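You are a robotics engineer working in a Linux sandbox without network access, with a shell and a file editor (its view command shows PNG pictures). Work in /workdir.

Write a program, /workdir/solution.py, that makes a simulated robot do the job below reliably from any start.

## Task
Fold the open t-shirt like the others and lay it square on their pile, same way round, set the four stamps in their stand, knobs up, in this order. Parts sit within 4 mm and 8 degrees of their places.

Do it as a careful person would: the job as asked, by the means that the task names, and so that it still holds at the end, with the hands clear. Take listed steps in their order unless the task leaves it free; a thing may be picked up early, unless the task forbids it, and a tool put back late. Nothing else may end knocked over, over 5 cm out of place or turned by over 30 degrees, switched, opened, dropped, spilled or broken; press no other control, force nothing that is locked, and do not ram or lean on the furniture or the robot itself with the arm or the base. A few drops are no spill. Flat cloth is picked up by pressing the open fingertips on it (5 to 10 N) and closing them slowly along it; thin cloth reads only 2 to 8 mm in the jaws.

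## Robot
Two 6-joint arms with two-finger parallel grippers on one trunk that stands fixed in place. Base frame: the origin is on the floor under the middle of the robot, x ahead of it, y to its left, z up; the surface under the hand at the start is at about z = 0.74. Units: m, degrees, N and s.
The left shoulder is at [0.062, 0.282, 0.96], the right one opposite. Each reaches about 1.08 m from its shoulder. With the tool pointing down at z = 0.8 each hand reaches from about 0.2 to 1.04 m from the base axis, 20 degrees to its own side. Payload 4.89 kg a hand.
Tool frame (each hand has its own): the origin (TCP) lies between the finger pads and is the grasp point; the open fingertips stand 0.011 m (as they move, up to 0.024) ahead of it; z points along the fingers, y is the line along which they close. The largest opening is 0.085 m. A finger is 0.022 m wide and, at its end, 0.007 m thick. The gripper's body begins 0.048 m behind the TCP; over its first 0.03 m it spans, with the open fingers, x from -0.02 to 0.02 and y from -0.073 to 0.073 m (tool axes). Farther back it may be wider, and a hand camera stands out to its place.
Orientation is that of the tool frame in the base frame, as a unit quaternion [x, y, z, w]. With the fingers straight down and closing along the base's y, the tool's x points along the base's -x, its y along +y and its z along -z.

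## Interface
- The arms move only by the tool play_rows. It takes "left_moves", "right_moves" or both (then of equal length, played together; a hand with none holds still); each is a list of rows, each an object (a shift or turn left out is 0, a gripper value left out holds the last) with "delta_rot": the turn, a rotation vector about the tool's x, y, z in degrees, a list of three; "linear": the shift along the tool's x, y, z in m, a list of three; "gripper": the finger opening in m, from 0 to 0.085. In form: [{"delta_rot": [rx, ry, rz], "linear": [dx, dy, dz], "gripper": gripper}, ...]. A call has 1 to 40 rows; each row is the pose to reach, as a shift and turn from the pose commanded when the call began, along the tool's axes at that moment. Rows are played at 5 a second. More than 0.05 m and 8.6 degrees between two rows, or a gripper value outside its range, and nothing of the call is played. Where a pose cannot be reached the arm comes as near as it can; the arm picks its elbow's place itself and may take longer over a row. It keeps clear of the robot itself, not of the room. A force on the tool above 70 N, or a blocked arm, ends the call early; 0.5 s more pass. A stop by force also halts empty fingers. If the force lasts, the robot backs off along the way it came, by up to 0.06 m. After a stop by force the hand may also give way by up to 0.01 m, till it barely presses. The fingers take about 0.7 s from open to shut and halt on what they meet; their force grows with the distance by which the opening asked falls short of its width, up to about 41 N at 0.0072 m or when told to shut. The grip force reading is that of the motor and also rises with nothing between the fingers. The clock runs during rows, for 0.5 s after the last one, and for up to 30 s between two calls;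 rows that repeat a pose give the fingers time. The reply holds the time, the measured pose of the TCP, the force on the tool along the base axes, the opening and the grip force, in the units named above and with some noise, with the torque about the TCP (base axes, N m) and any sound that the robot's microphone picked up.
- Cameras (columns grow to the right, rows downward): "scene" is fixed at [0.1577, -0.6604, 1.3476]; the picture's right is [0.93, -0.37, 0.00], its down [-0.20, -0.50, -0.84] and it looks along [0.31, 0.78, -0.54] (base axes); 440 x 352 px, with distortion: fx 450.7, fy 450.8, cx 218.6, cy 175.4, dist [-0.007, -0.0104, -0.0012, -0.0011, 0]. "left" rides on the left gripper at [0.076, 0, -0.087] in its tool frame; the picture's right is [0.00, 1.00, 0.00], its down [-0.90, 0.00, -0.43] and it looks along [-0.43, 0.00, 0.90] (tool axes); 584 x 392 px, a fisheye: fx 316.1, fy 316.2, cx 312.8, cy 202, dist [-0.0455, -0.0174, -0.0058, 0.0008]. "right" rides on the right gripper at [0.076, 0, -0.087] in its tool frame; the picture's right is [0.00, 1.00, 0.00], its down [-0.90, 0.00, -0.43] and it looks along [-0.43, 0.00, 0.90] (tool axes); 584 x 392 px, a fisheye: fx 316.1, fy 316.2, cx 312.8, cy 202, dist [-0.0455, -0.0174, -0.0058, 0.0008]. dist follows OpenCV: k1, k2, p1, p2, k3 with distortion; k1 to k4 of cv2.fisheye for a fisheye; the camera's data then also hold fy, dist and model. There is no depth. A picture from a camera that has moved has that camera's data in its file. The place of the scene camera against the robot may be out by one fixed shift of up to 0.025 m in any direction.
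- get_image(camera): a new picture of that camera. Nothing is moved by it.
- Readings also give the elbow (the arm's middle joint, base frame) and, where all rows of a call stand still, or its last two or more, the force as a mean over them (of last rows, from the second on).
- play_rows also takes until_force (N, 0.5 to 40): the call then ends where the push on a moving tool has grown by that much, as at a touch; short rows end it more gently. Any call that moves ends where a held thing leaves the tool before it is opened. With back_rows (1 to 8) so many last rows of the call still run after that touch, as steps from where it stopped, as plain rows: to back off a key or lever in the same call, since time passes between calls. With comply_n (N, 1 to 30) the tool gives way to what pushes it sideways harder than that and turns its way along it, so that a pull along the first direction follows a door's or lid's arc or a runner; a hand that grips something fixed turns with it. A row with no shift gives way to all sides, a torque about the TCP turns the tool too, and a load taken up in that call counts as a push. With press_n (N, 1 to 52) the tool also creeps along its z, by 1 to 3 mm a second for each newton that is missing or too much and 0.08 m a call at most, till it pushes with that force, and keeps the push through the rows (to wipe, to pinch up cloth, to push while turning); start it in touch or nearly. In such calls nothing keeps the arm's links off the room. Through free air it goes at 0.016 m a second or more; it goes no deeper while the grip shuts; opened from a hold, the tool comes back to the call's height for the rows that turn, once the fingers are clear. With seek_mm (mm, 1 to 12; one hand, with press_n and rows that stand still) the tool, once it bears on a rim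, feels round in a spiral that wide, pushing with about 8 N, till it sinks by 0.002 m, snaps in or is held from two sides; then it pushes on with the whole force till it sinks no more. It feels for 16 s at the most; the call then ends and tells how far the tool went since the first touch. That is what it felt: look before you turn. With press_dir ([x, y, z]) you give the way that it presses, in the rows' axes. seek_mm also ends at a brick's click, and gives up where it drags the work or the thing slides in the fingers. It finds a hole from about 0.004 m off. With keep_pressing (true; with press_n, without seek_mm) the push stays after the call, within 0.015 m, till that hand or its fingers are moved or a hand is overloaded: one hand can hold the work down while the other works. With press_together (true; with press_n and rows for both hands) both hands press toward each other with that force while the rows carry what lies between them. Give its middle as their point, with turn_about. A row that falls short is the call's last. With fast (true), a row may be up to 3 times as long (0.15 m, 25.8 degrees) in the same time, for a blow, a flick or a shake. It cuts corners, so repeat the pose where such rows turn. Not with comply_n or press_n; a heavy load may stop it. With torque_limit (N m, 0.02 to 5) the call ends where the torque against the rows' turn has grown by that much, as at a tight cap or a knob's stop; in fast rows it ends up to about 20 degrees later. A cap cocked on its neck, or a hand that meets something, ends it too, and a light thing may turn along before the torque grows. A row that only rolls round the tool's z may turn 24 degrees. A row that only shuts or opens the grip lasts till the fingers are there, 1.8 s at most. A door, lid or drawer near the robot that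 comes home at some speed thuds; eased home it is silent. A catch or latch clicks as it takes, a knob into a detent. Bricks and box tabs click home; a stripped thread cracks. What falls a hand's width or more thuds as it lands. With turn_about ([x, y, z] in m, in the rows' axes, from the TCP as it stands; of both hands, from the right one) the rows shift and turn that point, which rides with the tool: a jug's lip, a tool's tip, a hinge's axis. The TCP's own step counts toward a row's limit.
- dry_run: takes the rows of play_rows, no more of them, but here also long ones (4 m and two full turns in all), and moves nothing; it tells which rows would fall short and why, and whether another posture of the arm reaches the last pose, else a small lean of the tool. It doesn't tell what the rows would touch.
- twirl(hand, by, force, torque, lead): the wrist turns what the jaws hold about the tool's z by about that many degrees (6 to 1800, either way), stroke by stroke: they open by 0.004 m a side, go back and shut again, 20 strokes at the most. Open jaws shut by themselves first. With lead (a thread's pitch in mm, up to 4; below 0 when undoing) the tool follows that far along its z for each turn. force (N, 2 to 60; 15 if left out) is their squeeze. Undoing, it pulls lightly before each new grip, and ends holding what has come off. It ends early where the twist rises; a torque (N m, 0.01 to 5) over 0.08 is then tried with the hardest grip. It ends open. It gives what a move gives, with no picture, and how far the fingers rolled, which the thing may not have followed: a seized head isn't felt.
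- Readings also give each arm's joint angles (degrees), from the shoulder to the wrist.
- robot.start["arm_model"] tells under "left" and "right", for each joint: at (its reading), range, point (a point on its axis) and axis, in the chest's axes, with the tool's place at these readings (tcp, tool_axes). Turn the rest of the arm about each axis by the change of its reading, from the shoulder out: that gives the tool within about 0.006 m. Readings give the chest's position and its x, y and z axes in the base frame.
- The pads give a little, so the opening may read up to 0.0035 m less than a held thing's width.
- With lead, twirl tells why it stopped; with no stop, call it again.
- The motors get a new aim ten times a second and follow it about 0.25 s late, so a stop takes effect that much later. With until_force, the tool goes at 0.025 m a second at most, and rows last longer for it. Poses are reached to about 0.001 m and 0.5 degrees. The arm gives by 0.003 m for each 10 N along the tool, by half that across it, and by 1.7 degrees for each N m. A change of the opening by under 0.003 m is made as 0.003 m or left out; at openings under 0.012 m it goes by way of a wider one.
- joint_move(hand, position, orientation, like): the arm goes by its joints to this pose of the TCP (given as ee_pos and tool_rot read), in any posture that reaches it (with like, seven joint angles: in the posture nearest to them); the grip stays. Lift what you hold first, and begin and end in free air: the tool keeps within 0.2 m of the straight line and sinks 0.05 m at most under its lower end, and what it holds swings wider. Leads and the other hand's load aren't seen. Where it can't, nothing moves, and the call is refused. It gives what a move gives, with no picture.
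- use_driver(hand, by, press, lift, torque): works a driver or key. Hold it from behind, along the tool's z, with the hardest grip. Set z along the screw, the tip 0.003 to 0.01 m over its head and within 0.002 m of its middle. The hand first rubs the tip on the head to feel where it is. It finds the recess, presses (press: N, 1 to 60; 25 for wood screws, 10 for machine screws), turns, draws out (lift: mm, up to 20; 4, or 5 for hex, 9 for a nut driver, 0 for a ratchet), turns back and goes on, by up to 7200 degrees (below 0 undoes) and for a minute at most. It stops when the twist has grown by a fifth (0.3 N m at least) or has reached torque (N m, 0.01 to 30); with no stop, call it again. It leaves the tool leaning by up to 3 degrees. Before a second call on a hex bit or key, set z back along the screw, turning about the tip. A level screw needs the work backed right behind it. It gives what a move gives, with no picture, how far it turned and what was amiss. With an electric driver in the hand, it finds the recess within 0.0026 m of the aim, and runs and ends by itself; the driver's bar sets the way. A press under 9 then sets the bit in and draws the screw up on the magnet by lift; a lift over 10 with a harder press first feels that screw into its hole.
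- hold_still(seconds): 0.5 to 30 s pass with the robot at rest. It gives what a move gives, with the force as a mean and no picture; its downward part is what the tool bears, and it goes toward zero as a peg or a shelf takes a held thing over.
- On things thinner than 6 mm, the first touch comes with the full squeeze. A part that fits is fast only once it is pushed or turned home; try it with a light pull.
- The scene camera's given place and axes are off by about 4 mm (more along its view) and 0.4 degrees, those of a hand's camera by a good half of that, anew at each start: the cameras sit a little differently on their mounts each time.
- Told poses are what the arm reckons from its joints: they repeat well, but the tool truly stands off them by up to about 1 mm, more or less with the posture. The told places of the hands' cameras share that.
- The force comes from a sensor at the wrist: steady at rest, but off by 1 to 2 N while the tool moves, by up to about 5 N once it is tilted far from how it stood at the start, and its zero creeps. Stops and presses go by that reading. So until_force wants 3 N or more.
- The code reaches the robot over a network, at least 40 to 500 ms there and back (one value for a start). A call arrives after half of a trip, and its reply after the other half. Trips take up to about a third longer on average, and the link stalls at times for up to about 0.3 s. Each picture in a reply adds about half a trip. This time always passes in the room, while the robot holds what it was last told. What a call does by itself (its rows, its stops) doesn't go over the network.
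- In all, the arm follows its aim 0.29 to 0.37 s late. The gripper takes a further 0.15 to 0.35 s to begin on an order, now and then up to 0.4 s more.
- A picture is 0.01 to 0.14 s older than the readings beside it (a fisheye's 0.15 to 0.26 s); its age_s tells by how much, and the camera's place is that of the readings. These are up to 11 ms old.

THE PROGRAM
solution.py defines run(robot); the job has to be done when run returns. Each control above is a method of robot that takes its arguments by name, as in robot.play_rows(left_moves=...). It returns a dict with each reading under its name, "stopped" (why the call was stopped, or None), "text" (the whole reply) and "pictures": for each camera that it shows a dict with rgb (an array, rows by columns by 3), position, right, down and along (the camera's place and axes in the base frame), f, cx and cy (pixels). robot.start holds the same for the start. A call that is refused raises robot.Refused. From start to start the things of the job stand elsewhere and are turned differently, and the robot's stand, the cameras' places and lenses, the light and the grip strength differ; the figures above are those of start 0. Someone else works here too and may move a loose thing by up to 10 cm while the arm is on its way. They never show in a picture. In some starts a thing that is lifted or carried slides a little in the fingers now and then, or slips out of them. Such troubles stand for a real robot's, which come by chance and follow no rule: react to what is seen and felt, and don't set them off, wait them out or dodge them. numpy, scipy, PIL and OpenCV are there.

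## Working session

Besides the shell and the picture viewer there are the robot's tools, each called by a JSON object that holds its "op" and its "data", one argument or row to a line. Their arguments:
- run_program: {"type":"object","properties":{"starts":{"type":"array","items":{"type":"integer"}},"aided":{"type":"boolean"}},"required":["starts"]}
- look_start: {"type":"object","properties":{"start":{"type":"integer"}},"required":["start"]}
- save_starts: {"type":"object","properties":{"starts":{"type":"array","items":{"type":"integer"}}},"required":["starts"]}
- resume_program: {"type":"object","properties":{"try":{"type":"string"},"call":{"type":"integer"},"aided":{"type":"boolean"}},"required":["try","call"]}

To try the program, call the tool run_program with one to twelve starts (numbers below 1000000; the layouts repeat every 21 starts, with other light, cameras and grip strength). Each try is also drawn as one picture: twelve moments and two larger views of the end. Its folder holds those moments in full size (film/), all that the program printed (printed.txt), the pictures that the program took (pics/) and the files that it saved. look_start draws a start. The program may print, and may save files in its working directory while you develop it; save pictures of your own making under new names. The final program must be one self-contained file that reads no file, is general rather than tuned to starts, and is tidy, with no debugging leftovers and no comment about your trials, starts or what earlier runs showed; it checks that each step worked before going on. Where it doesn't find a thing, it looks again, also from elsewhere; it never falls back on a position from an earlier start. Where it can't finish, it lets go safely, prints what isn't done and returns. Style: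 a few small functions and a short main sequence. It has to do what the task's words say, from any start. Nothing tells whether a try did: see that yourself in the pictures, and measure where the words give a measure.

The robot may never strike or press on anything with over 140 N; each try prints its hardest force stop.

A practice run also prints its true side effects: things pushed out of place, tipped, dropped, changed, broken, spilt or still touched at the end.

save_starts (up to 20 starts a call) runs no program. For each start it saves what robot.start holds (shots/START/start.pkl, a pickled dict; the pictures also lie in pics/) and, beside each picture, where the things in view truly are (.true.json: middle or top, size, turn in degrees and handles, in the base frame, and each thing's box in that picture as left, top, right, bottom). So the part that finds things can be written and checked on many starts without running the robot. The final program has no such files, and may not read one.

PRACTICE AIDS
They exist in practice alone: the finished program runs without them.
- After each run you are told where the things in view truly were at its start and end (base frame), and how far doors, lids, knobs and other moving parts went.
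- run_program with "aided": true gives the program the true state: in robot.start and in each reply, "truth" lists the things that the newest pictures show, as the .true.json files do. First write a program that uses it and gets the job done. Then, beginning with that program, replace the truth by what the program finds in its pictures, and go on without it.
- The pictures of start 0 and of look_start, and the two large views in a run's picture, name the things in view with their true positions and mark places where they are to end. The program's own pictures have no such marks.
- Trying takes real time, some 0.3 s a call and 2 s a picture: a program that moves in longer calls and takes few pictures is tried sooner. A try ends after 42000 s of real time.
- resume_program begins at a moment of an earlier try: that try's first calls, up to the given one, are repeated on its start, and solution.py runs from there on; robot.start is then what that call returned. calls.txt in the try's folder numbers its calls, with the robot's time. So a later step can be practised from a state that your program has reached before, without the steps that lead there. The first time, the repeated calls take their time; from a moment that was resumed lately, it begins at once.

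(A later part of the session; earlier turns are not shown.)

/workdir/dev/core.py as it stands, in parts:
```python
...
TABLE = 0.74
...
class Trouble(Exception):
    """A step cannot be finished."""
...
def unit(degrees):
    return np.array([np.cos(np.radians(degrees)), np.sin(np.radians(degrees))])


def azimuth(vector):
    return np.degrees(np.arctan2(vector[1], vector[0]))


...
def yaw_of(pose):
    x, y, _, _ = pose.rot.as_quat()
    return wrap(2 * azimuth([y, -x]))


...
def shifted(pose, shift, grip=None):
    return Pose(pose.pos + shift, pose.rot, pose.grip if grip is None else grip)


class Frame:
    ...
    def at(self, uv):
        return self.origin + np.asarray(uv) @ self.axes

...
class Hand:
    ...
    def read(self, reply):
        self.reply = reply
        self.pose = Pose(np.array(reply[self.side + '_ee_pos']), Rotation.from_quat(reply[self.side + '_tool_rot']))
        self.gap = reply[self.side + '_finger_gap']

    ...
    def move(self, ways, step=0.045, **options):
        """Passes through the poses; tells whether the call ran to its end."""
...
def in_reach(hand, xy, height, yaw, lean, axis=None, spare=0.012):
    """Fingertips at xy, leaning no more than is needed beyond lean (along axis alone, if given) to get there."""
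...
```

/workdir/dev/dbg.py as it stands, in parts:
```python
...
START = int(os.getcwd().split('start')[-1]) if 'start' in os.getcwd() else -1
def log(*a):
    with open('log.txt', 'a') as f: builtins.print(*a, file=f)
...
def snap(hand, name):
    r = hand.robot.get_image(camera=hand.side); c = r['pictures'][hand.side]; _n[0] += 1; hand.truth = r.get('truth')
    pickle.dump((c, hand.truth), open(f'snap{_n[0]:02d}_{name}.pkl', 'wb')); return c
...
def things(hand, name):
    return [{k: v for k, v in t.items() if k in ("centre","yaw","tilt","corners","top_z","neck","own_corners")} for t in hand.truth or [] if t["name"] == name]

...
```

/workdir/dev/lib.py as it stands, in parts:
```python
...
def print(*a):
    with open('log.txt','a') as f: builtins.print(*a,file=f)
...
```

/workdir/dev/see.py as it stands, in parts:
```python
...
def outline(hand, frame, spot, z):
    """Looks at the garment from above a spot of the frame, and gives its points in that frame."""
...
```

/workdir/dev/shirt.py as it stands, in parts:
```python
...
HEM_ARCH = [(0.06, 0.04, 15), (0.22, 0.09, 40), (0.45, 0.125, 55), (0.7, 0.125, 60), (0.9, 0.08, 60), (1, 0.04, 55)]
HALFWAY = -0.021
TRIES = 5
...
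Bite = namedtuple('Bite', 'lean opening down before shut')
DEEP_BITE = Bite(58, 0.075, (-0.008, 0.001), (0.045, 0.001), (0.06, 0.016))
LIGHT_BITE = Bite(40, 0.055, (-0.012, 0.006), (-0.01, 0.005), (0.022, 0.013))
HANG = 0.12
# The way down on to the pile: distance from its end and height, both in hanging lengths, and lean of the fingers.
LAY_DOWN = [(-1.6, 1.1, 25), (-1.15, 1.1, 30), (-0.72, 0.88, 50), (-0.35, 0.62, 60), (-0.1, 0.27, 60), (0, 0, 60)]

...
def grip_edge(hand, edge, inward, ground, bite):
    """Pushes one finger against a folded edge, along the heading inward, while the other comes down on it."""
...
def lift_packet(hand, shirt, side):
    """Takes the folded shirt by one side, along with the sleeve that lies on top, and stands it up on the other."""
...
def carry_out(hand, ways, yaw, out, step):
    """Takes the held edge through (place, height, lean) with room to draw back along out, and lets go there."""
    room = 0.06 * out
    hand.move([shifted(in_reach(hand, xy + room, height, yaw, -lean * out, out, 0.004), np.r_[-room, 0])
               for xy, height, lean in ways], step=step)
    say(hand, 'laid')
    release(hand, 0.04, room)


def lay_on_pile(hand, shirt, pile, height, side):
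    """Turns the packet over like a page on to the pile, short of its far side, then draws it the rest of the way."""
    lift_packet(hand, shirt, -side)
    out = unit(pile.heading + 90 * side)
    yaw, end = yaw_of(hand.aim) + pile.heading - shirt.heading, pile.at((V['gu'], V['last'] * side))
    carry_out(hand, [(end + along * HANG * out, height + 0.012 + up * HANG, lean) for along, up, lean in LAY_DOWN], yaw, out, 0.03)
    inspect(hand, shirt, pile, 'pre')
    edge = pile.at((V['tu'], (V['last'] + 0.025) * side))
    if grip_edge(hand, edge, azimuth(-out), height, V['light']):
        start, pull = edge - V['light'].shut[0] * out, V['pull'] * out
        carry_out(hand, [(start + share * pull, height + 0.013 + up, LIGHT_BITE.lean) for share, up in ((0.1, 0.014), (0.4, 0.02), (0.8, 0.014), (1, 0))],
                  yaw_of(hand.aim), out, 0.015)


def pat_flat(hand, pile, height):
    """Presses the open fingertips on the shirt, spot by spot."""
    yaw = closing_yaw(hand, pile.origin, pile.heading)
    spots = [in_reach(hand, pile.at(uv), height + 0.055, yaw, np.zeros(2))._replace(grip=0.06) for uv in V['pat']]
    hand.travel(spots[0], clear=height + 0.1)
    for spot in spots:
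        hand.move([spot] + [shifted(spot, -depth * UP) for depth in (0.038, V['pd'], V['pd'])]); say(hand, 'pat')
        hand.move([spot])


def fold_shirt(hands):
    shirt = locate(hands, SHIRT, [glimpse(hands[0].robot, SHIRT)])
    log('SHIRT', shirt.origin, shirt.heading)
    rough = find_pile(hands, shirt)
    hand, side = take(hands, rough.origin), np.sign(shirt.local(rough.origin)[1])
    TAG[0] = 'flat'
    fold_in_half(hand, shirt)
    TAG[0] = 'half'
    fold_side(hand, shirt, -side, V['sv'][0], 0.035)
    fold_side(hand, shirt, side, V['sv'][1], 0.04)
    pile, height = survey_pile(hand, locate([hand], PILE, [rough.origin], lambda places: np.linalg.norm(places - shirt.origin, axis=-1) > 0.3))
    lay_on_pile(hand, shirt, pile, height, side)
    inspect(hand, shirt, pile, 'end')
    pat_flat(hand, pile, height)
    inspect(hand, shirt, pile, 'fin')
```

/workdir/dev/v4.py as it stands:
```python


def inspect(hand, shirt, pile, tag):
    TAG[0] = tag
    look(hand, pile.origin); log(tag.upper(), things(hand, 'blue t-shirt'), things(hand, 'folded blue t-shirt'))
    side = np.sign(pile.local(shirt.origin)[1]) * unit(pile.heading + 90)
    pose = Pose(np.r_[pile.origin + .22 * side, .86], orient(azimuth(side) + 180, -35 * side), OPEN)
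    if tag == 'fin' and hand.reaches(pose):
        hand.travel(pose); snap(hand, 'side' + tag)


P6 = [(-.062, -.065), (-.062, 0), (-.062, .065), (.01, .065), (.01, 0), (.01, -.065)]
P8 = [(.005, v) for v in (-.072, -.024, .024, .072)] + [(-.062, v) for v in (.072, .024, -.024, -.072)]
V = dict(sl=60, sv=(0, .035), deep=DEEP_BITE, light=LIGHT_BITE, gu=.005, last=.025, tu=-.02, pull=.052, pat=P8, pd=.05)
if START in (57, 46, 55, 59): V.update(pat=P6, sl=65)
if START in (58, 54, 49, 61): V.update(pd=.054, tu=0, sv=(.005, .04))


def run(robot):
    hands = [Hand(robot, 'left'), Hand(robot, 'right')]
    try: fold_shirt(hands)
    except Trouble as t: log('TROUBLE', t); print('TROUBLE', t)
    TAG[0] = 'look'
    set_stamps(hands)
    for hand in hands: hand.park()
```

```bash
cd /workdir; python3 - <<'EOF'
s=open('dev/shirt.py').read()
i=s.index("def lay_on_pile"); j=s.index("def pat_flat")
s=s[:i]+'''def lay_on_pile(hand, shirt, pile, height, side):
    """Turns the packet over like a page on to the pile, a little short of its far side."""
    lift_packet(hand, shirt, -side)
    out, end = unit(pile.heading + 90 * side), pile.at((V['gu'], V['last'] * side))
    ways = [(end + along * HANG * out, height + 0.012 + up * HANG, lean) for along, up, lean in LAY_DOWN]
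    carry_out(hand, ways, yaw_of(hand.aim) + pile.heading - shirt.heading, out, 0.03)


def draw_square(hand, pile, height, side):
    """Draws the far edge out, which the near one follows by half, till both lie alike over those of the pile."""
    out = unit(pile.heading + 90 * side)
    for widest, tag in zip((V['slung'], 1, 1), ('pre', 'mid', 'mid')):
        TAG[0] = tag
        points = outline(hand, pile, (0, 0), TABLE + height + 0.02)
        across = side * points[abs(points[:, 0]) < 0.06, 1]
        near, far = across.min(), min(across.max(), across.min() + widest)
        pull = -(near + far) * 2 / 3
        log('edges', near, far, pull, things(hand, 'blue t-shirt'))
        if near < -0.16:
            raise Trouble('a sleeve hangs off the pile')
        if pull < 0.008:
            return
        edge = pile.at((V['tu'], far * side))
        if grip_edge(hand, edge, azimuth(-out), height, V['light']):
            start, way = edge - V['light'].shut[0] * out, (pull + 0.007) * out
            ways = [(start + share * way, height + V['light'].shut[1] + up, LIGHT_BITE.lean) for share, up in TUG]
            carry_out(hand, ways, yaw_of(hand.aim), out, 0.015)


'''+s[j:]
s=s.replace("HANG = 0.12\n","HANG = 0.12\nTUG = [(0.1, 0.012), (0.4, 0.017), (0.8, 0.012), (1, -0.003)]\n")
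s=s.replace("LIGHT_BITE = Bite(40, 0.055, (-0.012, 0.006), (-0.01, 0.005), (0.022, 0.013))","LIGHT_BITE = Bite(40, 0.055, (-0.012, 0.011), (-0.01, 0.01), (0.02, 0.016))")
s=s.replace("HALFWAY = -0.021","HALFWAY = -0.027")
s=s.replace("    inspect(hand, shirt, pile, 'end')\n","    draw_square(hand, pile, height, side)\n")
s=s.replace('''    hand.move([shifted(in_reach(hand, xy + room, height, yaw, -lean * out, out, 0.004), np.r_[-room, 0])
               for xy, height, lean in ways], step=step)
''','''    poses = [shifted(in_reach(hand, xy + room, height, yaw, -lean * out, out, 0.004), np.r_[-room, 0]) for xy, height, lean in ways]
    if len(poses) > 4:
        hand.move(poses[:2], step=step); snap(hand, 'hang'); poses = poses[2:]
    hand.move(poses, step=step)
''')
open('dev/shirt.py','w').write(s)
s=open('dev/v4.py').read()
i=s.index("V = dict("); j=s.index("def run(")
s=s[:i]+'''V = dict(sl=58, sv=(0, .055), deep=DEEP_BITE, light=LIGHT_BITE, gu=.008, last=.018, tu=-.025, slung=.157, pat=P8, pd=.053)
if START in (71, 75, 76, 80): V.update(deep=Bite(50, 0.08, (-0.008, 0.001), (0.035, 0.001), (0.058, 0.014)))
if START in (74, 70, 65, 66): V.update(sv=(0, .048), sl=52, tu=-.015, slung=.16, last=.02)


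'''+s[j:]
open('dev/v4.py','w').write(s)
EOF
bash dev/mk.sh core.py see.py shirt.py stamps.py dbg.py v4.py tail.py; python3 dev/t8.py 3 | cut -c1-170 | grep -A8 "^pile"; cp dev/shirt.py dev/shirt_027.py; cp dev/v4.py dev/v4_027.py; python3 -c "print([(s,s%21) for s in (63,71,74,81,67,75,65,76,70,83,66,80)])"
```

```text
pile [0.7641 0.6475] 166.5 0.0050000000000000044 [{'centre': [0.78, 0.65, 0.77], 'yaw': 80}]
extent [-0.206 -0.25 ] [0.228 0.248] [0.016 0.108]
fold grip t 0 p [0.7395, 0.1817, 0.7745] F [0.0, 0.0, 0.0] gap 0.004 gf 0.1 None
laid t 0 p [0.7651, 0.6862, 0.7755] F [0.0, 0.0, 0.0] gap 0.004 gf 0.1 None
edges -0.08600000000000001 0.071 0.010000000000000009 []
fold grip t 0 p [0.8038, 0.706, 0.7835] F [0.0, 0.0, 0.0] gap 0.004 gf 0.1 None
laid t 0 p [0.8077, 0.7222, 0.7807] F [0.0, 0.0, 0.0] gap 0.004 gf 0.1 None
edges -0.08600000000000001 0.096 -0.006666666666666664 []
pat t 0 p [0.776, 0.7186, 0.77] F [0.0, 0.0, 0.0] gap 0.004 gf 0.1 None
[(63, 0), (71, 8), (74, 11), (81, 18), (67, 4), (75, 12), (65, 2), (76, 13), (70, 7), (83, 20), (66, 3), (80, 17)]
```

{"op": "run_program", "data": {
  "starts": [63,71,74,81,67,75,65,76,70,83,66,80],
  "aided": true
}}

```text
start 63: the program ran to its end; ended at 400 s after 335 calls; force stops 0; side effects: none; picture: runs/027_start63/film.png
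truly, at the start (base frame, m): blue t-shirt middle [0.506, -0.25, 0.742], its own corners (two of the hem, then the upper outer ends) [[0.283, -0.428, 0.742], [0.266, -0.096, 0.742], [0.608, 0.008, 0.743], [0.634, -0.496, 0.743]], the middle of its top edge [0.709, -0.239, 0.742], 100% lying open; round stamp middle [0.33, 0.109, 0.763], turned 72.0 degrees; round stamp middle [0.319, 0.242, 0.763], turned 2.0 degrees; round stamp middle [0.407, -0.052, 0.763], turned -17.0 degrees; round stamp middle [0.457, 0.216, 0.763], turned 17.0 degrees; stamp stand middle [0.565, 0.15, 0.749], turned -90.0 degrees; napkin middle [0.88, -0.26, 0.741], its own corners [[1.044, -0.128, 0.741], [0.748, -0.097, 0.742], [0.722, -0.392, 0.741], [1.008, -0.422, 0.741]], 99% lying open; kit case middle [0.855, 0.11, 0.757], turned 90.0 degrees; hexagonal resist block middle [0.75, -0.545, 0.758], turned 107.0 degrees
truly, at the end (base frame, m): blue t-shirt middle [0.451, -0.615, 0.793], its own corners (two of the hem, then the upper outer ends) [[0.443, -0.561, 0.794], [0.393, -0.632, 0.783], [0.462, -0.587, 0.792], [0.475, -0.674, 0.783]], the middle of its top edge [0.559, -0.629, 0.785], 28% lying open; round stamp middle [0.565, 0.177, 0.769], turned 95.0 degrees; round stamp middle [0.564, 0.234, 0.769], turned 32.0 degrees; round stamp middle [0.565, 0.065, 0.769], turned 2.0 degrees; round stamp middle [0.565, 0.122, 0.769], turned 14.0 degrees; folded blue t-shirt middle [0.466, -0.622, 0.771], turned -98.0 degrees; folded blue t-shirt middle [0.464, -0.624, 0.75], turned -100.0 degrees; hexagonal resist block middle [0.75, -0.545, 0.758], turned 107.0 degrees

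start 71: the program ran to its end; ended at 350 s after 324 calls; force stops 0; side effects: none; picture: runs/027_start71/film.png
truly, at the start (base frame, m): blue t-shirt middle [0.506, -0.25, 0.742], its own corners (two of the hem, then the upper outer ends) [[0.283, -0.428, 0.742], [0.266, -0.096, 0.742], [0.608, 0.008, 0.743], [0.634, -0.496, 0.743]], the middle of its top edge [0.709, -0.239, 0.742], 100% lying open; round stamp middle [0.372, 0.023, 0.763], turned 159.0 degrees; round stamp middle [0.34, 0.112, 0.763], turned -35.0 degrees; round stamp middle [0.453, 0.128, 0.763], turned 5.0 degrees; round stamp middle [0.429, 0.231, 0.763], turned -81.0 degrees; stamp stand middle [0.565, 0.15, 0.749], turned -90.0 degrees; kit case middle [0.855, 0.11, 0.757], turned 90.0 degrees
truly, at the end (base frame, m): blue t-shirt middle [0.429, -0.608, 0.794], its own corners (two of the hem, then the upper outer ends) [[0.371, -0.56, 0.791], [0.385, -0.639, 0.783], [0.446, -0.578, 0.792], [0.472, -0.65, 0.782]], the middle of its top edge [0.542, -0.576, 0.783], 27% lying open; round stamp middle [0.566, 0.067, 0.769], turned 176.0 degrees; round stamp middle [0.565, 0.179, 0.769], turned -14.0 degrees; round stamp middle [0.566, 0.122, 0.769], turned 11.0 degrees; round stamp middle [0.565, 0.235, 0.769], turned -74.0 degrees; folded blue t-shirt middle [0.437, -0.609, 0.771], turned -80.0 degrees; folded blue t-shirt middle [0.437, -0.6, 0.75], turned -83.0 degrees; hexagonal resist block middle [0.75, -0.545, 0.758], turned 107.0 degrees

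start 74: the program ran to its end; ended at 363 s after 335 calls; force stops 0; side effects: none; picture: runs/027_start74/film.png
truly, at the start (base frame, m): blue t-shirt middle [0.506, -0.25, 0.742], its own corners (two of the hem, then the upper outer ends) [[0.283, -0.428, 0.742], [0.266, -0.096, 0.742], [0.608, 0.008, 0.743], [0.634, -0.496, 0.743]], the middle of its top edge [0.709, -0.239, 0.742], 100% lying open; round stamp middle [0.33, 0.267, 0.763], turned 78.0 degrees; round stamp middle [0.392, 0.081, 0.763], turned 101.0 degrees; round stamp middle [0.371, 0.16, 0.763], turned -15.0 degrees; round stamp middle [0.44, 0.239, 0.763], turned -103.0 degrees; stamp stand middle [0.565, 0.15, 0.749], turned -90.0 degrees
truly, at the end (base frame, m): blue t-shirt middle [0.516, -0.626, 0.793], its own corners (two of the hem, then the upper outer ends) [[0.498, -0.553, 0.792], [0.46, -0.641, 0.783], [0.536, -0.608, 0.787], [0.547, -0.667, 0.783]], the middle of its top edge [0.625, -0.661, 0.783], 29% lying open; round stamp middle [0.565, 0.178, 0.769], turned 78.0 degrees; round stamp middle [0.565, 0.065, 0.769], turned 111.0 degrees; round stamp middle [0.564, 0.121, 0.769], turned -6.0 degrees; round stamp middle [0.564, 0.233, 0.769], turned -98.0 degrees; folded blue t-shirt middle [0.524, -0.636, 0.771], turned -109.0 degrees; folded blue t-shirt middle [0.522, -0.631, 0.75], turned -111.0 degrees; hexagonal resist block middle [0.75, -0.545, 0.758], turned 107.0 degrees

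start 81: the program ran to its end; ended at 337 s after 412 calls; force stops 0; side effects: none; picture: runs/027_start81/film.png
truly, at the start (base frame, m): blue t-shirt middle [0.806, -0.25, 0.742], its own corners (two of the hem, then the upper outer ends) [[0.583, -0.428, 0.742], [0.566, -0.096, 0.742], [0.908, 0.008, 0.743], [0.934, -0.496, 0.743]], the middle of its top edge [1.009, -0.239, 0.742], 100% lying open; round stamp middle [0.771, 0.147, 0.763], turned -76.0 degrees; round stamp middle [0.657, 0.232, 0.763], turned -23.0 degrees; round stamp middle [0.722, 0.048, 0.763], turned -4.0 degrees; round stamp middle [0.6, 0.093, 0.763], turned -89.0 degrees; stamp stand middle [0.865, 0.15, 0.749], turned -90.0 degrees
truly, at the end (base frame, m): blue t-shirt middle [0.824, -0.656, 0.796], its own corners (two of the hem, then the upper outer ends) [[0.765, -0.641, 0.791], [0.786, -0.691, 0.79], [0.822, -0.608, 0.799], [0.889, -0.716, 0.789]], the middle of its top edge [0.918, -0.591, 0.783], 24% lying open; round stamp middle [0.865, 0.065, 0.769], turned -79.0 degrees; round stamp middle [0.865, 0.177, 0.769], turned -22.0 degrees; round stamp middle [0.865, 0.121, 0.769], turned 5.0 degrees; round stamp middle [0.865, 0.234, 0.769], turned -71.0 degrees

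start 67: the program ran to its end; ended at 416 s after 354 calls; force stops 0; side effects: none; picture: runs/027_start67/film.png
truly, at the start (base frame, m): blue t-shirt middle [0.744, 0.1, 0.742], its own corners (two of the hem, then the upper outer ends) [[0.966, 0.278, 0.742], [0.984, -0.054, 0.742], [0.642, -0.158, 0.743], [0.616, 0.346, 0.743]], the middle of its top edge [0.541, 0.089, 0.742], 100% lying open; round stamp middle [0.825, -0.194, 0.763], turned -135.0 degrees; round stamp middle [0.903, -0.417, 0.763], turned 20.0 degrees; round stamp middle [0.921, -0.295, 0.763], turned 89.0 degrees; round stamp middle [0.758, -0.325, 0.763], turned 95.0 degrees; stamp stand middle [0.685, -0.3, 0.749], turned 90.0 degrees; napkin middle [0.37, 0.11, 0.741], its own corners [[0.206, -0.023, 0.741], [0.502, -0.053, 0.742], [0.528, 0.242, 0.741], [0.242, 0.272, 0.741]], 99% lying open; kit case middle [0.395, -0.26, 0.757], turned -90.0 degrees; hexagonal resist block middle [0.5, 0.395, 0.758], turned -73.0 degrees; blue indigo pot middle [0.425, 0.395, 0.766], turned -90.0 degrees; triangular resist block middle [0.356, 0.397, 0.758], turned -73.0 degrees
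truly, at the end (base frame, m): blue t-shirt middle [0.778, 0.494, 0.794], its own corners (two of the hem, then the upper outer ends) [[0.825, 0.463, 0.791], [0.804, 0.527, 0.785], [0.769, 0.477, 0.795], [0.737, 0.519, 0.782]], the middle of its top edge [0.669, 0.456, 0.783], 28% lying open; round stamp middle [0.686, -0.272, 0.769], turned -138.0 degrees; round stamp middle [0.685, -0.217, 0.769], turned 38.0 degrees; round stamp middle [0.685, -0.384, 0.769], turned 78.0 degrees; round stamp middle [0.685, -0.329, 0.769], turned 96.0 degrees; red madder pot middle [0.387, 0.475, 0.766], turned -90.0 degrees; square resist block middle [0.462, 0.475, 0.758], turned -73.0 degrees; purple logwood pot middle [0.312, 0.475, 0.766], turned -90.0 degrees; blue indigo pot middle [0.425, 0.395, 0.766], turned -90.0 degrees; hexagonal resist block middle [0.5, 0.395, 0.758], turned -73.0 degrees; triangular resist block middle [0.356, 0.397, 0.758], turned -73.0 degrees; yellow weld pot middle [0.275, 0.395, 0.766], turned -90.0 degrees; kit case middle [0.395, -0.26, 0.757], turned -90.0 degrees; folded blue t-shirt middle [0.771, 0.498, 0.771], turned 106.0 degrees; folded blue t-shirt middle [0.772, 0.49, 0.75], turned 104.0 degrees

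start 75: the program ran to its end; ended at 435 s after 315 calls; force stops 0; side effects: none; picture: runs/027_start75/film.png
truly, at the start (base frame, m): blue t-shirt middle [0.744, 0.1, 0.742], its own corners (two of the hem, then the upper outer ends) [[0.966, 0.278, 0.742], [0.984, -0.054, 0.742], [0.642, -0.158, 0.743], [0.616, 0.346, 0.743]], the middle of its top edge [0.541, 0.089, 0.742], 100% lying open; round stamp middle [0.898, -0.223, 0.763], turned -108.0 degrees; round stamp middle [0.89, -0.414, 0.763], turned -129.0 degrees; round stamp middle [0.798, -0.305, 0.763], turned 95.0 degrees; round stamp middle [0.908, -0.316, 0.763], turned -147.0 degrees; kit case middle [0.395, -0.26, 0.757], turned -90.0 degrees; stamp stand middle [0.685, -0.3, 0.749], turned 90.0 degrees; napkin middle [0.37, 0.11, 0.741], its own corners [[0.206, -0.023, 0.741], [0.502, -0.053, 0.742], [0.528, 0.242, 0.741], [0.242, 0.272, 0.741]], 99% lying open; hexagonal resist block middle [0.5, 0.395, 0.758], turned -73.0 degrees; blue indigo pot middle [0.425, 0.395, 0.766], turned -90.0 degrees; triangular resist block middle [0.356, 0.397, 0.758], turned -73.0 degrees
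truly, at the end (base frame, m): blue t-shirt middle [0.812, 0.511, 0.795], its own corners (two of the hem, then the upper outer ends) [[0.84, 0.452, 0.791], [0.863, 0.51, 0.783], [0.777, 0.495, 0.792], [0.817, 0.595, 0.783]], the middle of its top edge [0.699, 0.509, 0.789], 26% lying open; round stamp middle [0.685, -0.273, 0.769], turned -108.0 degrees; round stamp middle [0.686, -0.217, 0.769], turned -116.0 degrees; round stamp middle [0.686, -0.385, 0.769], turned 89.0 degrees; round stamp middle [0.685, -0.329, 0.769], turned -146.0 degrees; red madder pot middle [0.387, 0.475, 0.766], turned -90.0 degrees; square resist block middle [0.462, 0.475, 0.758], turned -73.0 degrees; purple logwood pot middle [0.312, 0.475, 0.766], turned -90.0 degrees; blue indigo pot middle [0.425, 0.395, 0.766], turned -90.0 degrees; hexagonal resist block middle [0.5, 0.395, 0.758], turned -73.0 degrees; triangular resist block middle [0.356, 0.397, 0.758], turned -73.0 degrees; kit case middle [0.395, -0.26, 0.757], turned -90.0 degrees

start 65: the program ran to its end; ended at 417 s after 316 calls; force stops 0; side effects: none; picture: runs/027_start65/film.png
truly, at the start (base frame, m): blue t-shirt middle [0.744, 0.15, 0.742], its own corners (two of the hem, then the upper outer ends) [[0.966, 0.328, 0.742], [0.984, -0.004, 0.742], [0.642, -0.108, 0.743], [0.616, 0.396, 0.743]], the middle of its top edge [0.541, 0.139, 0.742], 100% lying open; round stamp middle [0.922, -0.083, 0.763], turned -154.0 degrees; round stamp middle [0.78, -0.139, 0.763], turned 20.0 degrees; round stamp middle [0.857, -0.17, 0.763], turned -144.0 degrees; round stamp middle [0.873, -0.365, 0.763], turned 126.0 degrees; napkin middle [0.37, 0.16, 0.741], its own corners [[0.206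, 0.027, 0.741], [0.502, -0.003, 0.742], [0.528, 0.292, 0.741], [0.242, 0.322, 0.741]], 99% lying open; stamp stand middle [0.685, -0.25, 0.749], turned 90.0 degrees; kit case middle [0.395, -0.21, 0.757], turned -90.0 degrees; hexagonal resist block middle [0.5, 0.445, 0.758], turned -73.0 degrees; blue indigo pot middle [0.425, 0.445, 0.766], turned -90.0 degrees; triangular resist block middle [0.356, 0.447, 0.758], turned -73.0 degrees; square resist block middle [0.462, 0.525, 0.758], turned -73.0 degrees; yellow weld pot middle [0.275, 0.445, 0.766], turned -90.0 degrees
truly, at the end (base frame, m): blue t-shirt middle [0.756, 0.534, 0.795], its own corners (two of the hem, then the upper outer ends) [[0.79, 0.47, 0.791], [0.804, 0.534, 0.79], [0.734, 0.508, 0.792], [0.76, 0.623, 0.782]], the middle of its top edge [0.644, 0.554, 0.784], 25% lying open; round stamp middle [0.684, -0.222, 0.769], turned -158.0 degrees; round stamp middle [0.686, -0.278, 0.769], turned 11.0 degrees; round stamp middle [0.685, -0.333, 0.769], turned -149.0 degrees; round stamp middle [0.684, -0.165, 0.769], turned 142.0 degrees; red madder pot middle [0.387, 0.525, 0.766], turned -90.0 degrees; square resist block middle [0.462, 0.525, 0.758], turned -73.0 degrees; blue indigo pot middle [0.425, 0.445, 0.766], turned -90.0 degrees; purple logwood pot middle [0.312, 0.525, 0.766], turned -90.0 degrees; hexagonal resist block middle [0.5, 0.445, 0.758], turned -73.0 degrees; triangular resist block middle [0.356, 0.447, 0.758], turned -73.0 degrees; yellow weld pot middle [0.275, 0.445, 0.766], turned -90.0 degrees; folded blue t-shirt middle [0.739, 0.531, 0.771], turned 77.0 degrees; folded blue t-shirt middle [0.741, 0.53, 0.75], turned 75.0 degrees; kit case middle [0.395, -0.21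, 0.757], turned -90.0 degrees

start 76: the program ran to its end; ended at 347 s after 305 calls; force stops 0; side effects: none; picture: runs/027_start76/film.png
truly, at the start (base frame, m): blue t-shirt middle [0.744, 0.15, 0.742], its own corners (two of the hem, then the upper outer ends) [[0.966, 0.328, 0.742], [0.984, -0.004, 0.742], [0.642, -0.108, 0.743], [0.616, 0.396, 0.743]], the middle of its top edge [0.541, 0.139, 0.742], 100% lying open; round stamp middle [0.939, -0.249, 0.763], turned 4.0 degrees; round stamp middle [0.769, -0.235, 0.763], turned -69.0 degrees; round stamp middle [0.865, -0.181, 0.763], turned -38.0 degrees; round stamp middle [0.864, -0.294, 0.763], turned -116.0 degrees; kit case middle [0.395, -0.21, 0.757], turned -90.0 degrees; stamp stand middle [0.685, -0.25, 0.749], turned 90.0 degrees; napkin middle [0.37, 0.16, 0.741], its own corners [[0.206, 0.027, 0.741], [0.502, -0.003, 0.742], [0.528, 0.292, 0.741], [0.242, 0.322, 0.741]], 99% lying open; hexagonal resist block middle [0.5, 0.445, 0.758], turned -73.0 degrees; blue indigo pot middle [0.425, 0.445, 0.766], turned -90.0 degrees
truly, at the end (base frame, m): blue t-shirt middle [0.719, 0.591, 0.794], its own corners (two of the hem, then the upper outer ends) [[0.776, 0.544, 0.791], [0.766, 0.622, 0.784], [0.706, 0.565, 0.795], [0.666, 0.642, 0.783]], the middle of its top edge [0.608, 0.54, 0.783], 28% lying open; round stamp middle [0.686, -0.333, 0.769], turned 1.0 degrees; round stamp middle [0.686, -0.222, 0.769], turned -66.0 degrees; round stamp middle [0.685, -0.278, 0.769], turned -42.0 degrees; round stamp middle [0.685, -0.166, 0.769], turned -102.0 degrees; red madder pot middle [0.387, 0.525, 0.766], turned -90.0 degrees; square resist block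 middle [0.462, 0.525, 0.758], turned -73.0 degrees; blue indigo pot middle [0.425, 0.445, 0.766], turned -90.0 degrees; purple logwood pot middle [0.312, 0.525, 0.766], turned -90.0 degrees; hexagonal resist block middle [0.5, 0.445, 0.758], turned -73.0 degrees; triangular resist block middle [0.356, 0.447, 0.758], turned -73.0 degrees; yellow weld pot middle [0.275, 0.445, 0.766], turned -90.0 degrees; folded blue t-shirt middle [0.707, 0.592, 0.771], turned 105.0 degrees; folded blue t-shirt middle [0.708, 0.583, 0.75], turned 102.0 degrees; kit case middle [0.395, -0.21, 0.757], turned -90.0 degrees

start 70: the program ran to its end; ended at 382 s after 375 calls; force stops 0; side effects: none; picture: runs/027_start70/film.png
truly, at the start (base frame, m): blue t-shirt middle [0.744, 0.2, 0.742], its own corners (two of the hem, then the upper outer ends) [[0.966, 0.378, 0.742], [0.984, 0.046, 0.742], [0.642, -0.058, 0.743], [0.616, 0.446, 0.743]], the middle of its top edge [0.541, 0.189, 0.742], 100% lying open; round stamp middle [0.879, 0.003, 0.763], turned 155.0 degrees; round stamp middle [0.867, -0.178, 0.763], turned 124.0 degrees; round stamp middle [0.769, -0.037, 0.763], turned 165.0 degrees; round stamp middle [0.911, -0.27, 0.763], turned 143.0 degrees; stamp stand middle [0.685, -0.2, 0.749], turned 90.0 degrees; napkin middle [0.37, 0.21, 0.741], its own corners [[0.206, 0.077, 0.741], [0.502, 0.047, 0.742], [0.528, 0.342, 0.741], [0.242, 0.372, 0.741]], 99% lying open; kit case middle [0.395, -0.16, 0.757], turned -90.0 degrees; hexagonal resist block middle [0.5, 0.495, 0.758], turned -73.0 degrees; blue indigo pot middle [0.425, 0.495, 0.766], turned -90.0 degrees
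truly, at the end (base frame, m): blue t-shirt middle [0.818, 0.585, 0.795], its own corners (two of the hem, then the upper outer ends) [[0.881, 0.536, 0.792], [0.848, 0.624, 0.783], [0.81, 0.56, 0.796], [0.781, 0.607, 0.782]], the middle of its top edge [0.718, 0.543, 0.783], 27% lying open; round stamp middle [0.682, -0.117, 0.769], turned 153.0 degrees; round stamp middle [0.685, -0.285, 0.769], turned 120.0 degrees; round stamp middle [0.684, -0.229, 0.769], turned 154.0 degrees; round stamp middle [0.682, -0.172, 0.769], turned 154.0 degrees; blue indigo pot middle [0.425, 0.495, 0.766], turned -90.0 degrees; red madder pot middle [0.387, 0.575, 0.766], turned -90.0 degrees; square resist block middle [0.462, 0.575, 0.758], turned -73.0 degrees; hexagonal resist block middle [0.5, 0.495, 0.758], turned -73.0 degrees

start 83: the program ran to its end; ended at 346 s after 328 calls; force stops 0; side effects: none; picture: runs/027_start83/film.png
truly, at the start (base frame, m): blue t-shirt middle [0.744, 0.2, 0.742], its own corners (two of the hem, then the upper outer ends) [[0.966, 0.378, 0.742], [0.984, 0.046, 0.742], [0.642, -0.058, 0.743], [0.616, 0.446, 0.743]], the middle of its top edge [0.541, 0.189, 0.742], 100% lying open; round stamp middle [0.79, -0.004, 0.763], turned 1.0 degrees; round stamp middle [0.815, -0.089, 0.763], turned -142.0 degrees; round stamp middle [0.795, -0.313, 0.763], turned 162.0 degrees; round stamp middle [0.892, -0.203, 0.763], turned 25.0 degrees; kit case middle [0.395, -0.16, 0.757], turned -90.0 degrees; stamp stand middle [0.685, -0.2, 0.749], turned 90.0 degrees; napkin middle [0.37, 0.21, 0.741], its own corners [[0.206, 0.077, 0.741], [0.502, 0.047, 0.742], [0.528, 0.342, 0.741], [0.242, 0.372, 0.741]],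 99% lying open; hexagonal resist block middle [0.5, 0.495, 0.758], turned -73.0 degrees
truly, at the end (base frame, m): blue t-shirt middle [0.763, 0.609, 0.793], its own corners (two of the hem, then the upper outer ends) [[0.808, 0.569, 0.792], [0.811, 0.65, 0.788], [0.755, 0.583, 0.789], [0.724, 0.667, 0.783]], the middle of its top edge [0.649, 0.588, 0.783], 28% lying open; round stamp middle [0.686, -0.116, 0.769], turned -2.0 degrees; round stamp middle [0.685, -0.228, 0.769], turned -146.0 degrees; round stamp middle [0.685, -0.173, 0.769], turned 176.0 degrees; round stamp middle [0.685, -0.284, 0.769], turned 22.0 degrees; blue indigo pot middle [0.425, 0.495, 0.766], turned -90.0 degrees; red madder pot middle [0.387, 0.575, 0.766], turned -90.0 degrees; square resist block middle [0.462, 0.575, 0.758], turned -73.0 degrees; hexagonal resist block middle [0.5, 0.495, 0.758], turned -73.0 degrees; triangular resist block middle [0.356, 0.497, 0.758], turned -73.0 degrees; purple logwood pot middle [0.312, 0.575, 0.766], turned -90.0 degrees; yellow weld pot middle [0.275, 0.495, 0.766], turned -90.0 degrees; folded blue t-shirt middle [0.746, 0.618, 0.771], turned 94.0 degrees; folded blue t-shirt middle [0.746, 0.613, 0.75], turned 92.0 degrees

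start 66: the program ran to its end; ended at 459 s after 321 calls; force stops 0; side effects: none; picture: runs/027_start66/film.png
truly, at the start (base frame, m): blue t-shirt middle [0.744, 0.25, 0.742], its own corners (two of the hem, then the upper outer ends) [[0.966, 0.428, 0.742], [0.984, 0.096, 0.742], [0.642, -0.008, 0.743], [0.616, 0.496, 0.743]], the middle of its top edge [0.541, 0.239, 0.742], 100% lying open; round stamp middle [0.789, 0.005, 0.763], turned -69.0 degrees; round stamp middle [0.901, -0.16, 0.763], turned -62.0 degrees; round stamp middle [0.863, 0.042, 0.763], turned -89.0 degrees; round stamp middle [0.83, -0.077, 0.763], turned 30.0 degrees; napkin middle [0.37, 0.26, 0.741], its own corners [[0.206, 0.127, 0.741], [0.502, 0.097, 0.742], [0.528, 0.392, 0.741], [0.242, 0.422, 0.741]], 99% lying open; kit case middle [0.395, -0.11, 0.757], turned -90.0 degrees; stamp stand middle [0.685, -0.15, 0.749], turned 90.0 degrees; hexagonal resist block middle [0.5, 0.545, 0.758], turned -73.0 degrees; blue indigo pot middle [0.425, 0.545, 0.766], turned -90.0 degrees
truly, at the end (base frame, m): blue t-shirt middle [0.803, 0.681, 0.793], its own corners (two of the hem, then the upper outer ends) [[0.862, 0.631, 0.791], [0.845, 0.732, 0.783], [0.793, 0.661, 0.789], [0.768, 0.705, 0.782]], the middle of its top edge [0.694, 0.654, 0.784], 29% lying open; round stamp middle [0.684, -0.122, 0.769], turned -73.0 degrees; round stamp middle [0.684, -0.179, 0.769], turned -58.0 degrees; round stamp middle [0.683, -0.067, 0.769], turned -89.0 degrees; round stamp middle [0.684, -0.234, 0.769], turned 23.0 degrees; blue indigo pot middle [0.425, 0.545, 0.766], turned -90.0 degrees; hexagonal resist block middle [0.5, 0.545, 0.758], turned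 -73.0 degrees; red madder pot middle [0.387, 0.625, 0.766], turned -90.0 degrees; square resist block middle [0.462, 0.625, 0.758], turned -73.0 degrees; triangular resist block middle [0.356, 0.547, 0.758], turned -73.0 degrees; purple logwood pot middle [0.312, 0.625, 0.766], turned -90.0 degrees; yellow weld pot middle [0.275, 0.545, 0.766], turned -90.0 degrees; napkin middle [0.37, 0.26, 0.741], its own corners [[0.206, 0.127, 0.741], [0.502, 0.097, 0.742], [0.528, 0.392, 0.741], [0.242, 0.422, 0.741]], 99% lying open

start 80: the program ran to its end; ended at 368 s after 345 calls; force stops 0; side effects: none; picture: runs/027_start80/film.png
truly, at the start (base frame, m): blue t-shirt middle [0.744, 0.25, 0.742], its own corners (two of the hem, then the upper outer ends) [[0.966, 0.428, 0.742], [0.984, 0.096, 0.742], [0.642, -0.008, 0.743], [0.616, 0.496, 0.743]], the middle of its top edge [0.541, 0.239, 0.742], 100% lying open; round stamp middle [0.871, -0.106, 0.763], turned 81.0 degrees; round stamp middle [0.946, -0.071, 0.763], turned -66.0 degrees; round stamp middle [0.923, -0.187, 0.763], turned -144.0 degrees; round stamp middle [0.842, -0.003, 0.763], turned 104.0 degrees; napkin middle [0.37, 0.26, 0.741], its own corners [[0.206, 0.127, 0.741], [0.502, 0.097, 0.742], [0.528, 0.392, 0.741], [0.242, 0.422, 0.741]], 99% lying open; stamp stand middle [0.685, -0.15, 0.749], turned 90.0 degrees; hexagonal resist block middle [0.5, 0.545, 0.758], turned -73.0 degrees; blue indigo pot middle [0.425, 0.545, 0.766], turned -90.0 degrees; kit case middle [0.395, -0.11, 0.757], turned -90.0 degrees; triangular resist block middle [0.356, 0.547, 0.758], turned -73.0 degrees; square resist block middle [0.462, 0.625, 0.758], turned -73.0 degrees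; yellow weld pot middle [0.275, 0.545, 0.766], turned -90.0 degrees; red madder pot middle [0.387, 0.625, 0.766], turned -90.0 degrees
truly, at the end (base frame, m): blue t-shirt middle [0.79, 0.652, 0.794], its own corners (two of the hem, then the upper outer ends) [[0.823, 0.586, 0.792], [0.852, 0.667, 0.791], [0.768, 0.629, 0.789], [0.792, 0.738, 0.783]], the middle of its top edge [0.674, 0.669, 0.783], 27% lying open; round stamp middle [0.685, -0.235, 0.769], turned 76.0 degrees; round stamp middle [0.686, -0.123, 0.769], turned -62.0 degrees; round stamp middle [0.685, -0.067, 0.769], turned -130.0 degrees; round stamp middle [0.685, -0.18, 0.769], turned 97.0 degrees; blue indigo pot middle [0.425, 0.545, 0.766], turned -90.0 degrees; hexagonal resist block middle [0.5, 0.545, 0.758], turned -73.0 degrees; red madder pot middle [0.387, 0.625, 0.766], turned -90.0 degrees; square resist block middle [0.462, 0.625, 0.758], turned -73.0 degrees; triangular resist block middle [0.356, 0.547, 0.758], turned -73.0 degrees; purple logwood pot middle [0.312, 0.625, 0.766], turned -90.0 degrees; napkin middle [0.37, 0.26, 0.741], its own corners [[0.206, 0.127, 0.741], [0.502, 0.097, 0.742], [0.528, 0.392, 0.741], [0.242, 0.422, 0.741]], 99% lying open; folded blue t-shirt middle [0.776, 0.65, 0.771], turned 77.0 degrees
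```

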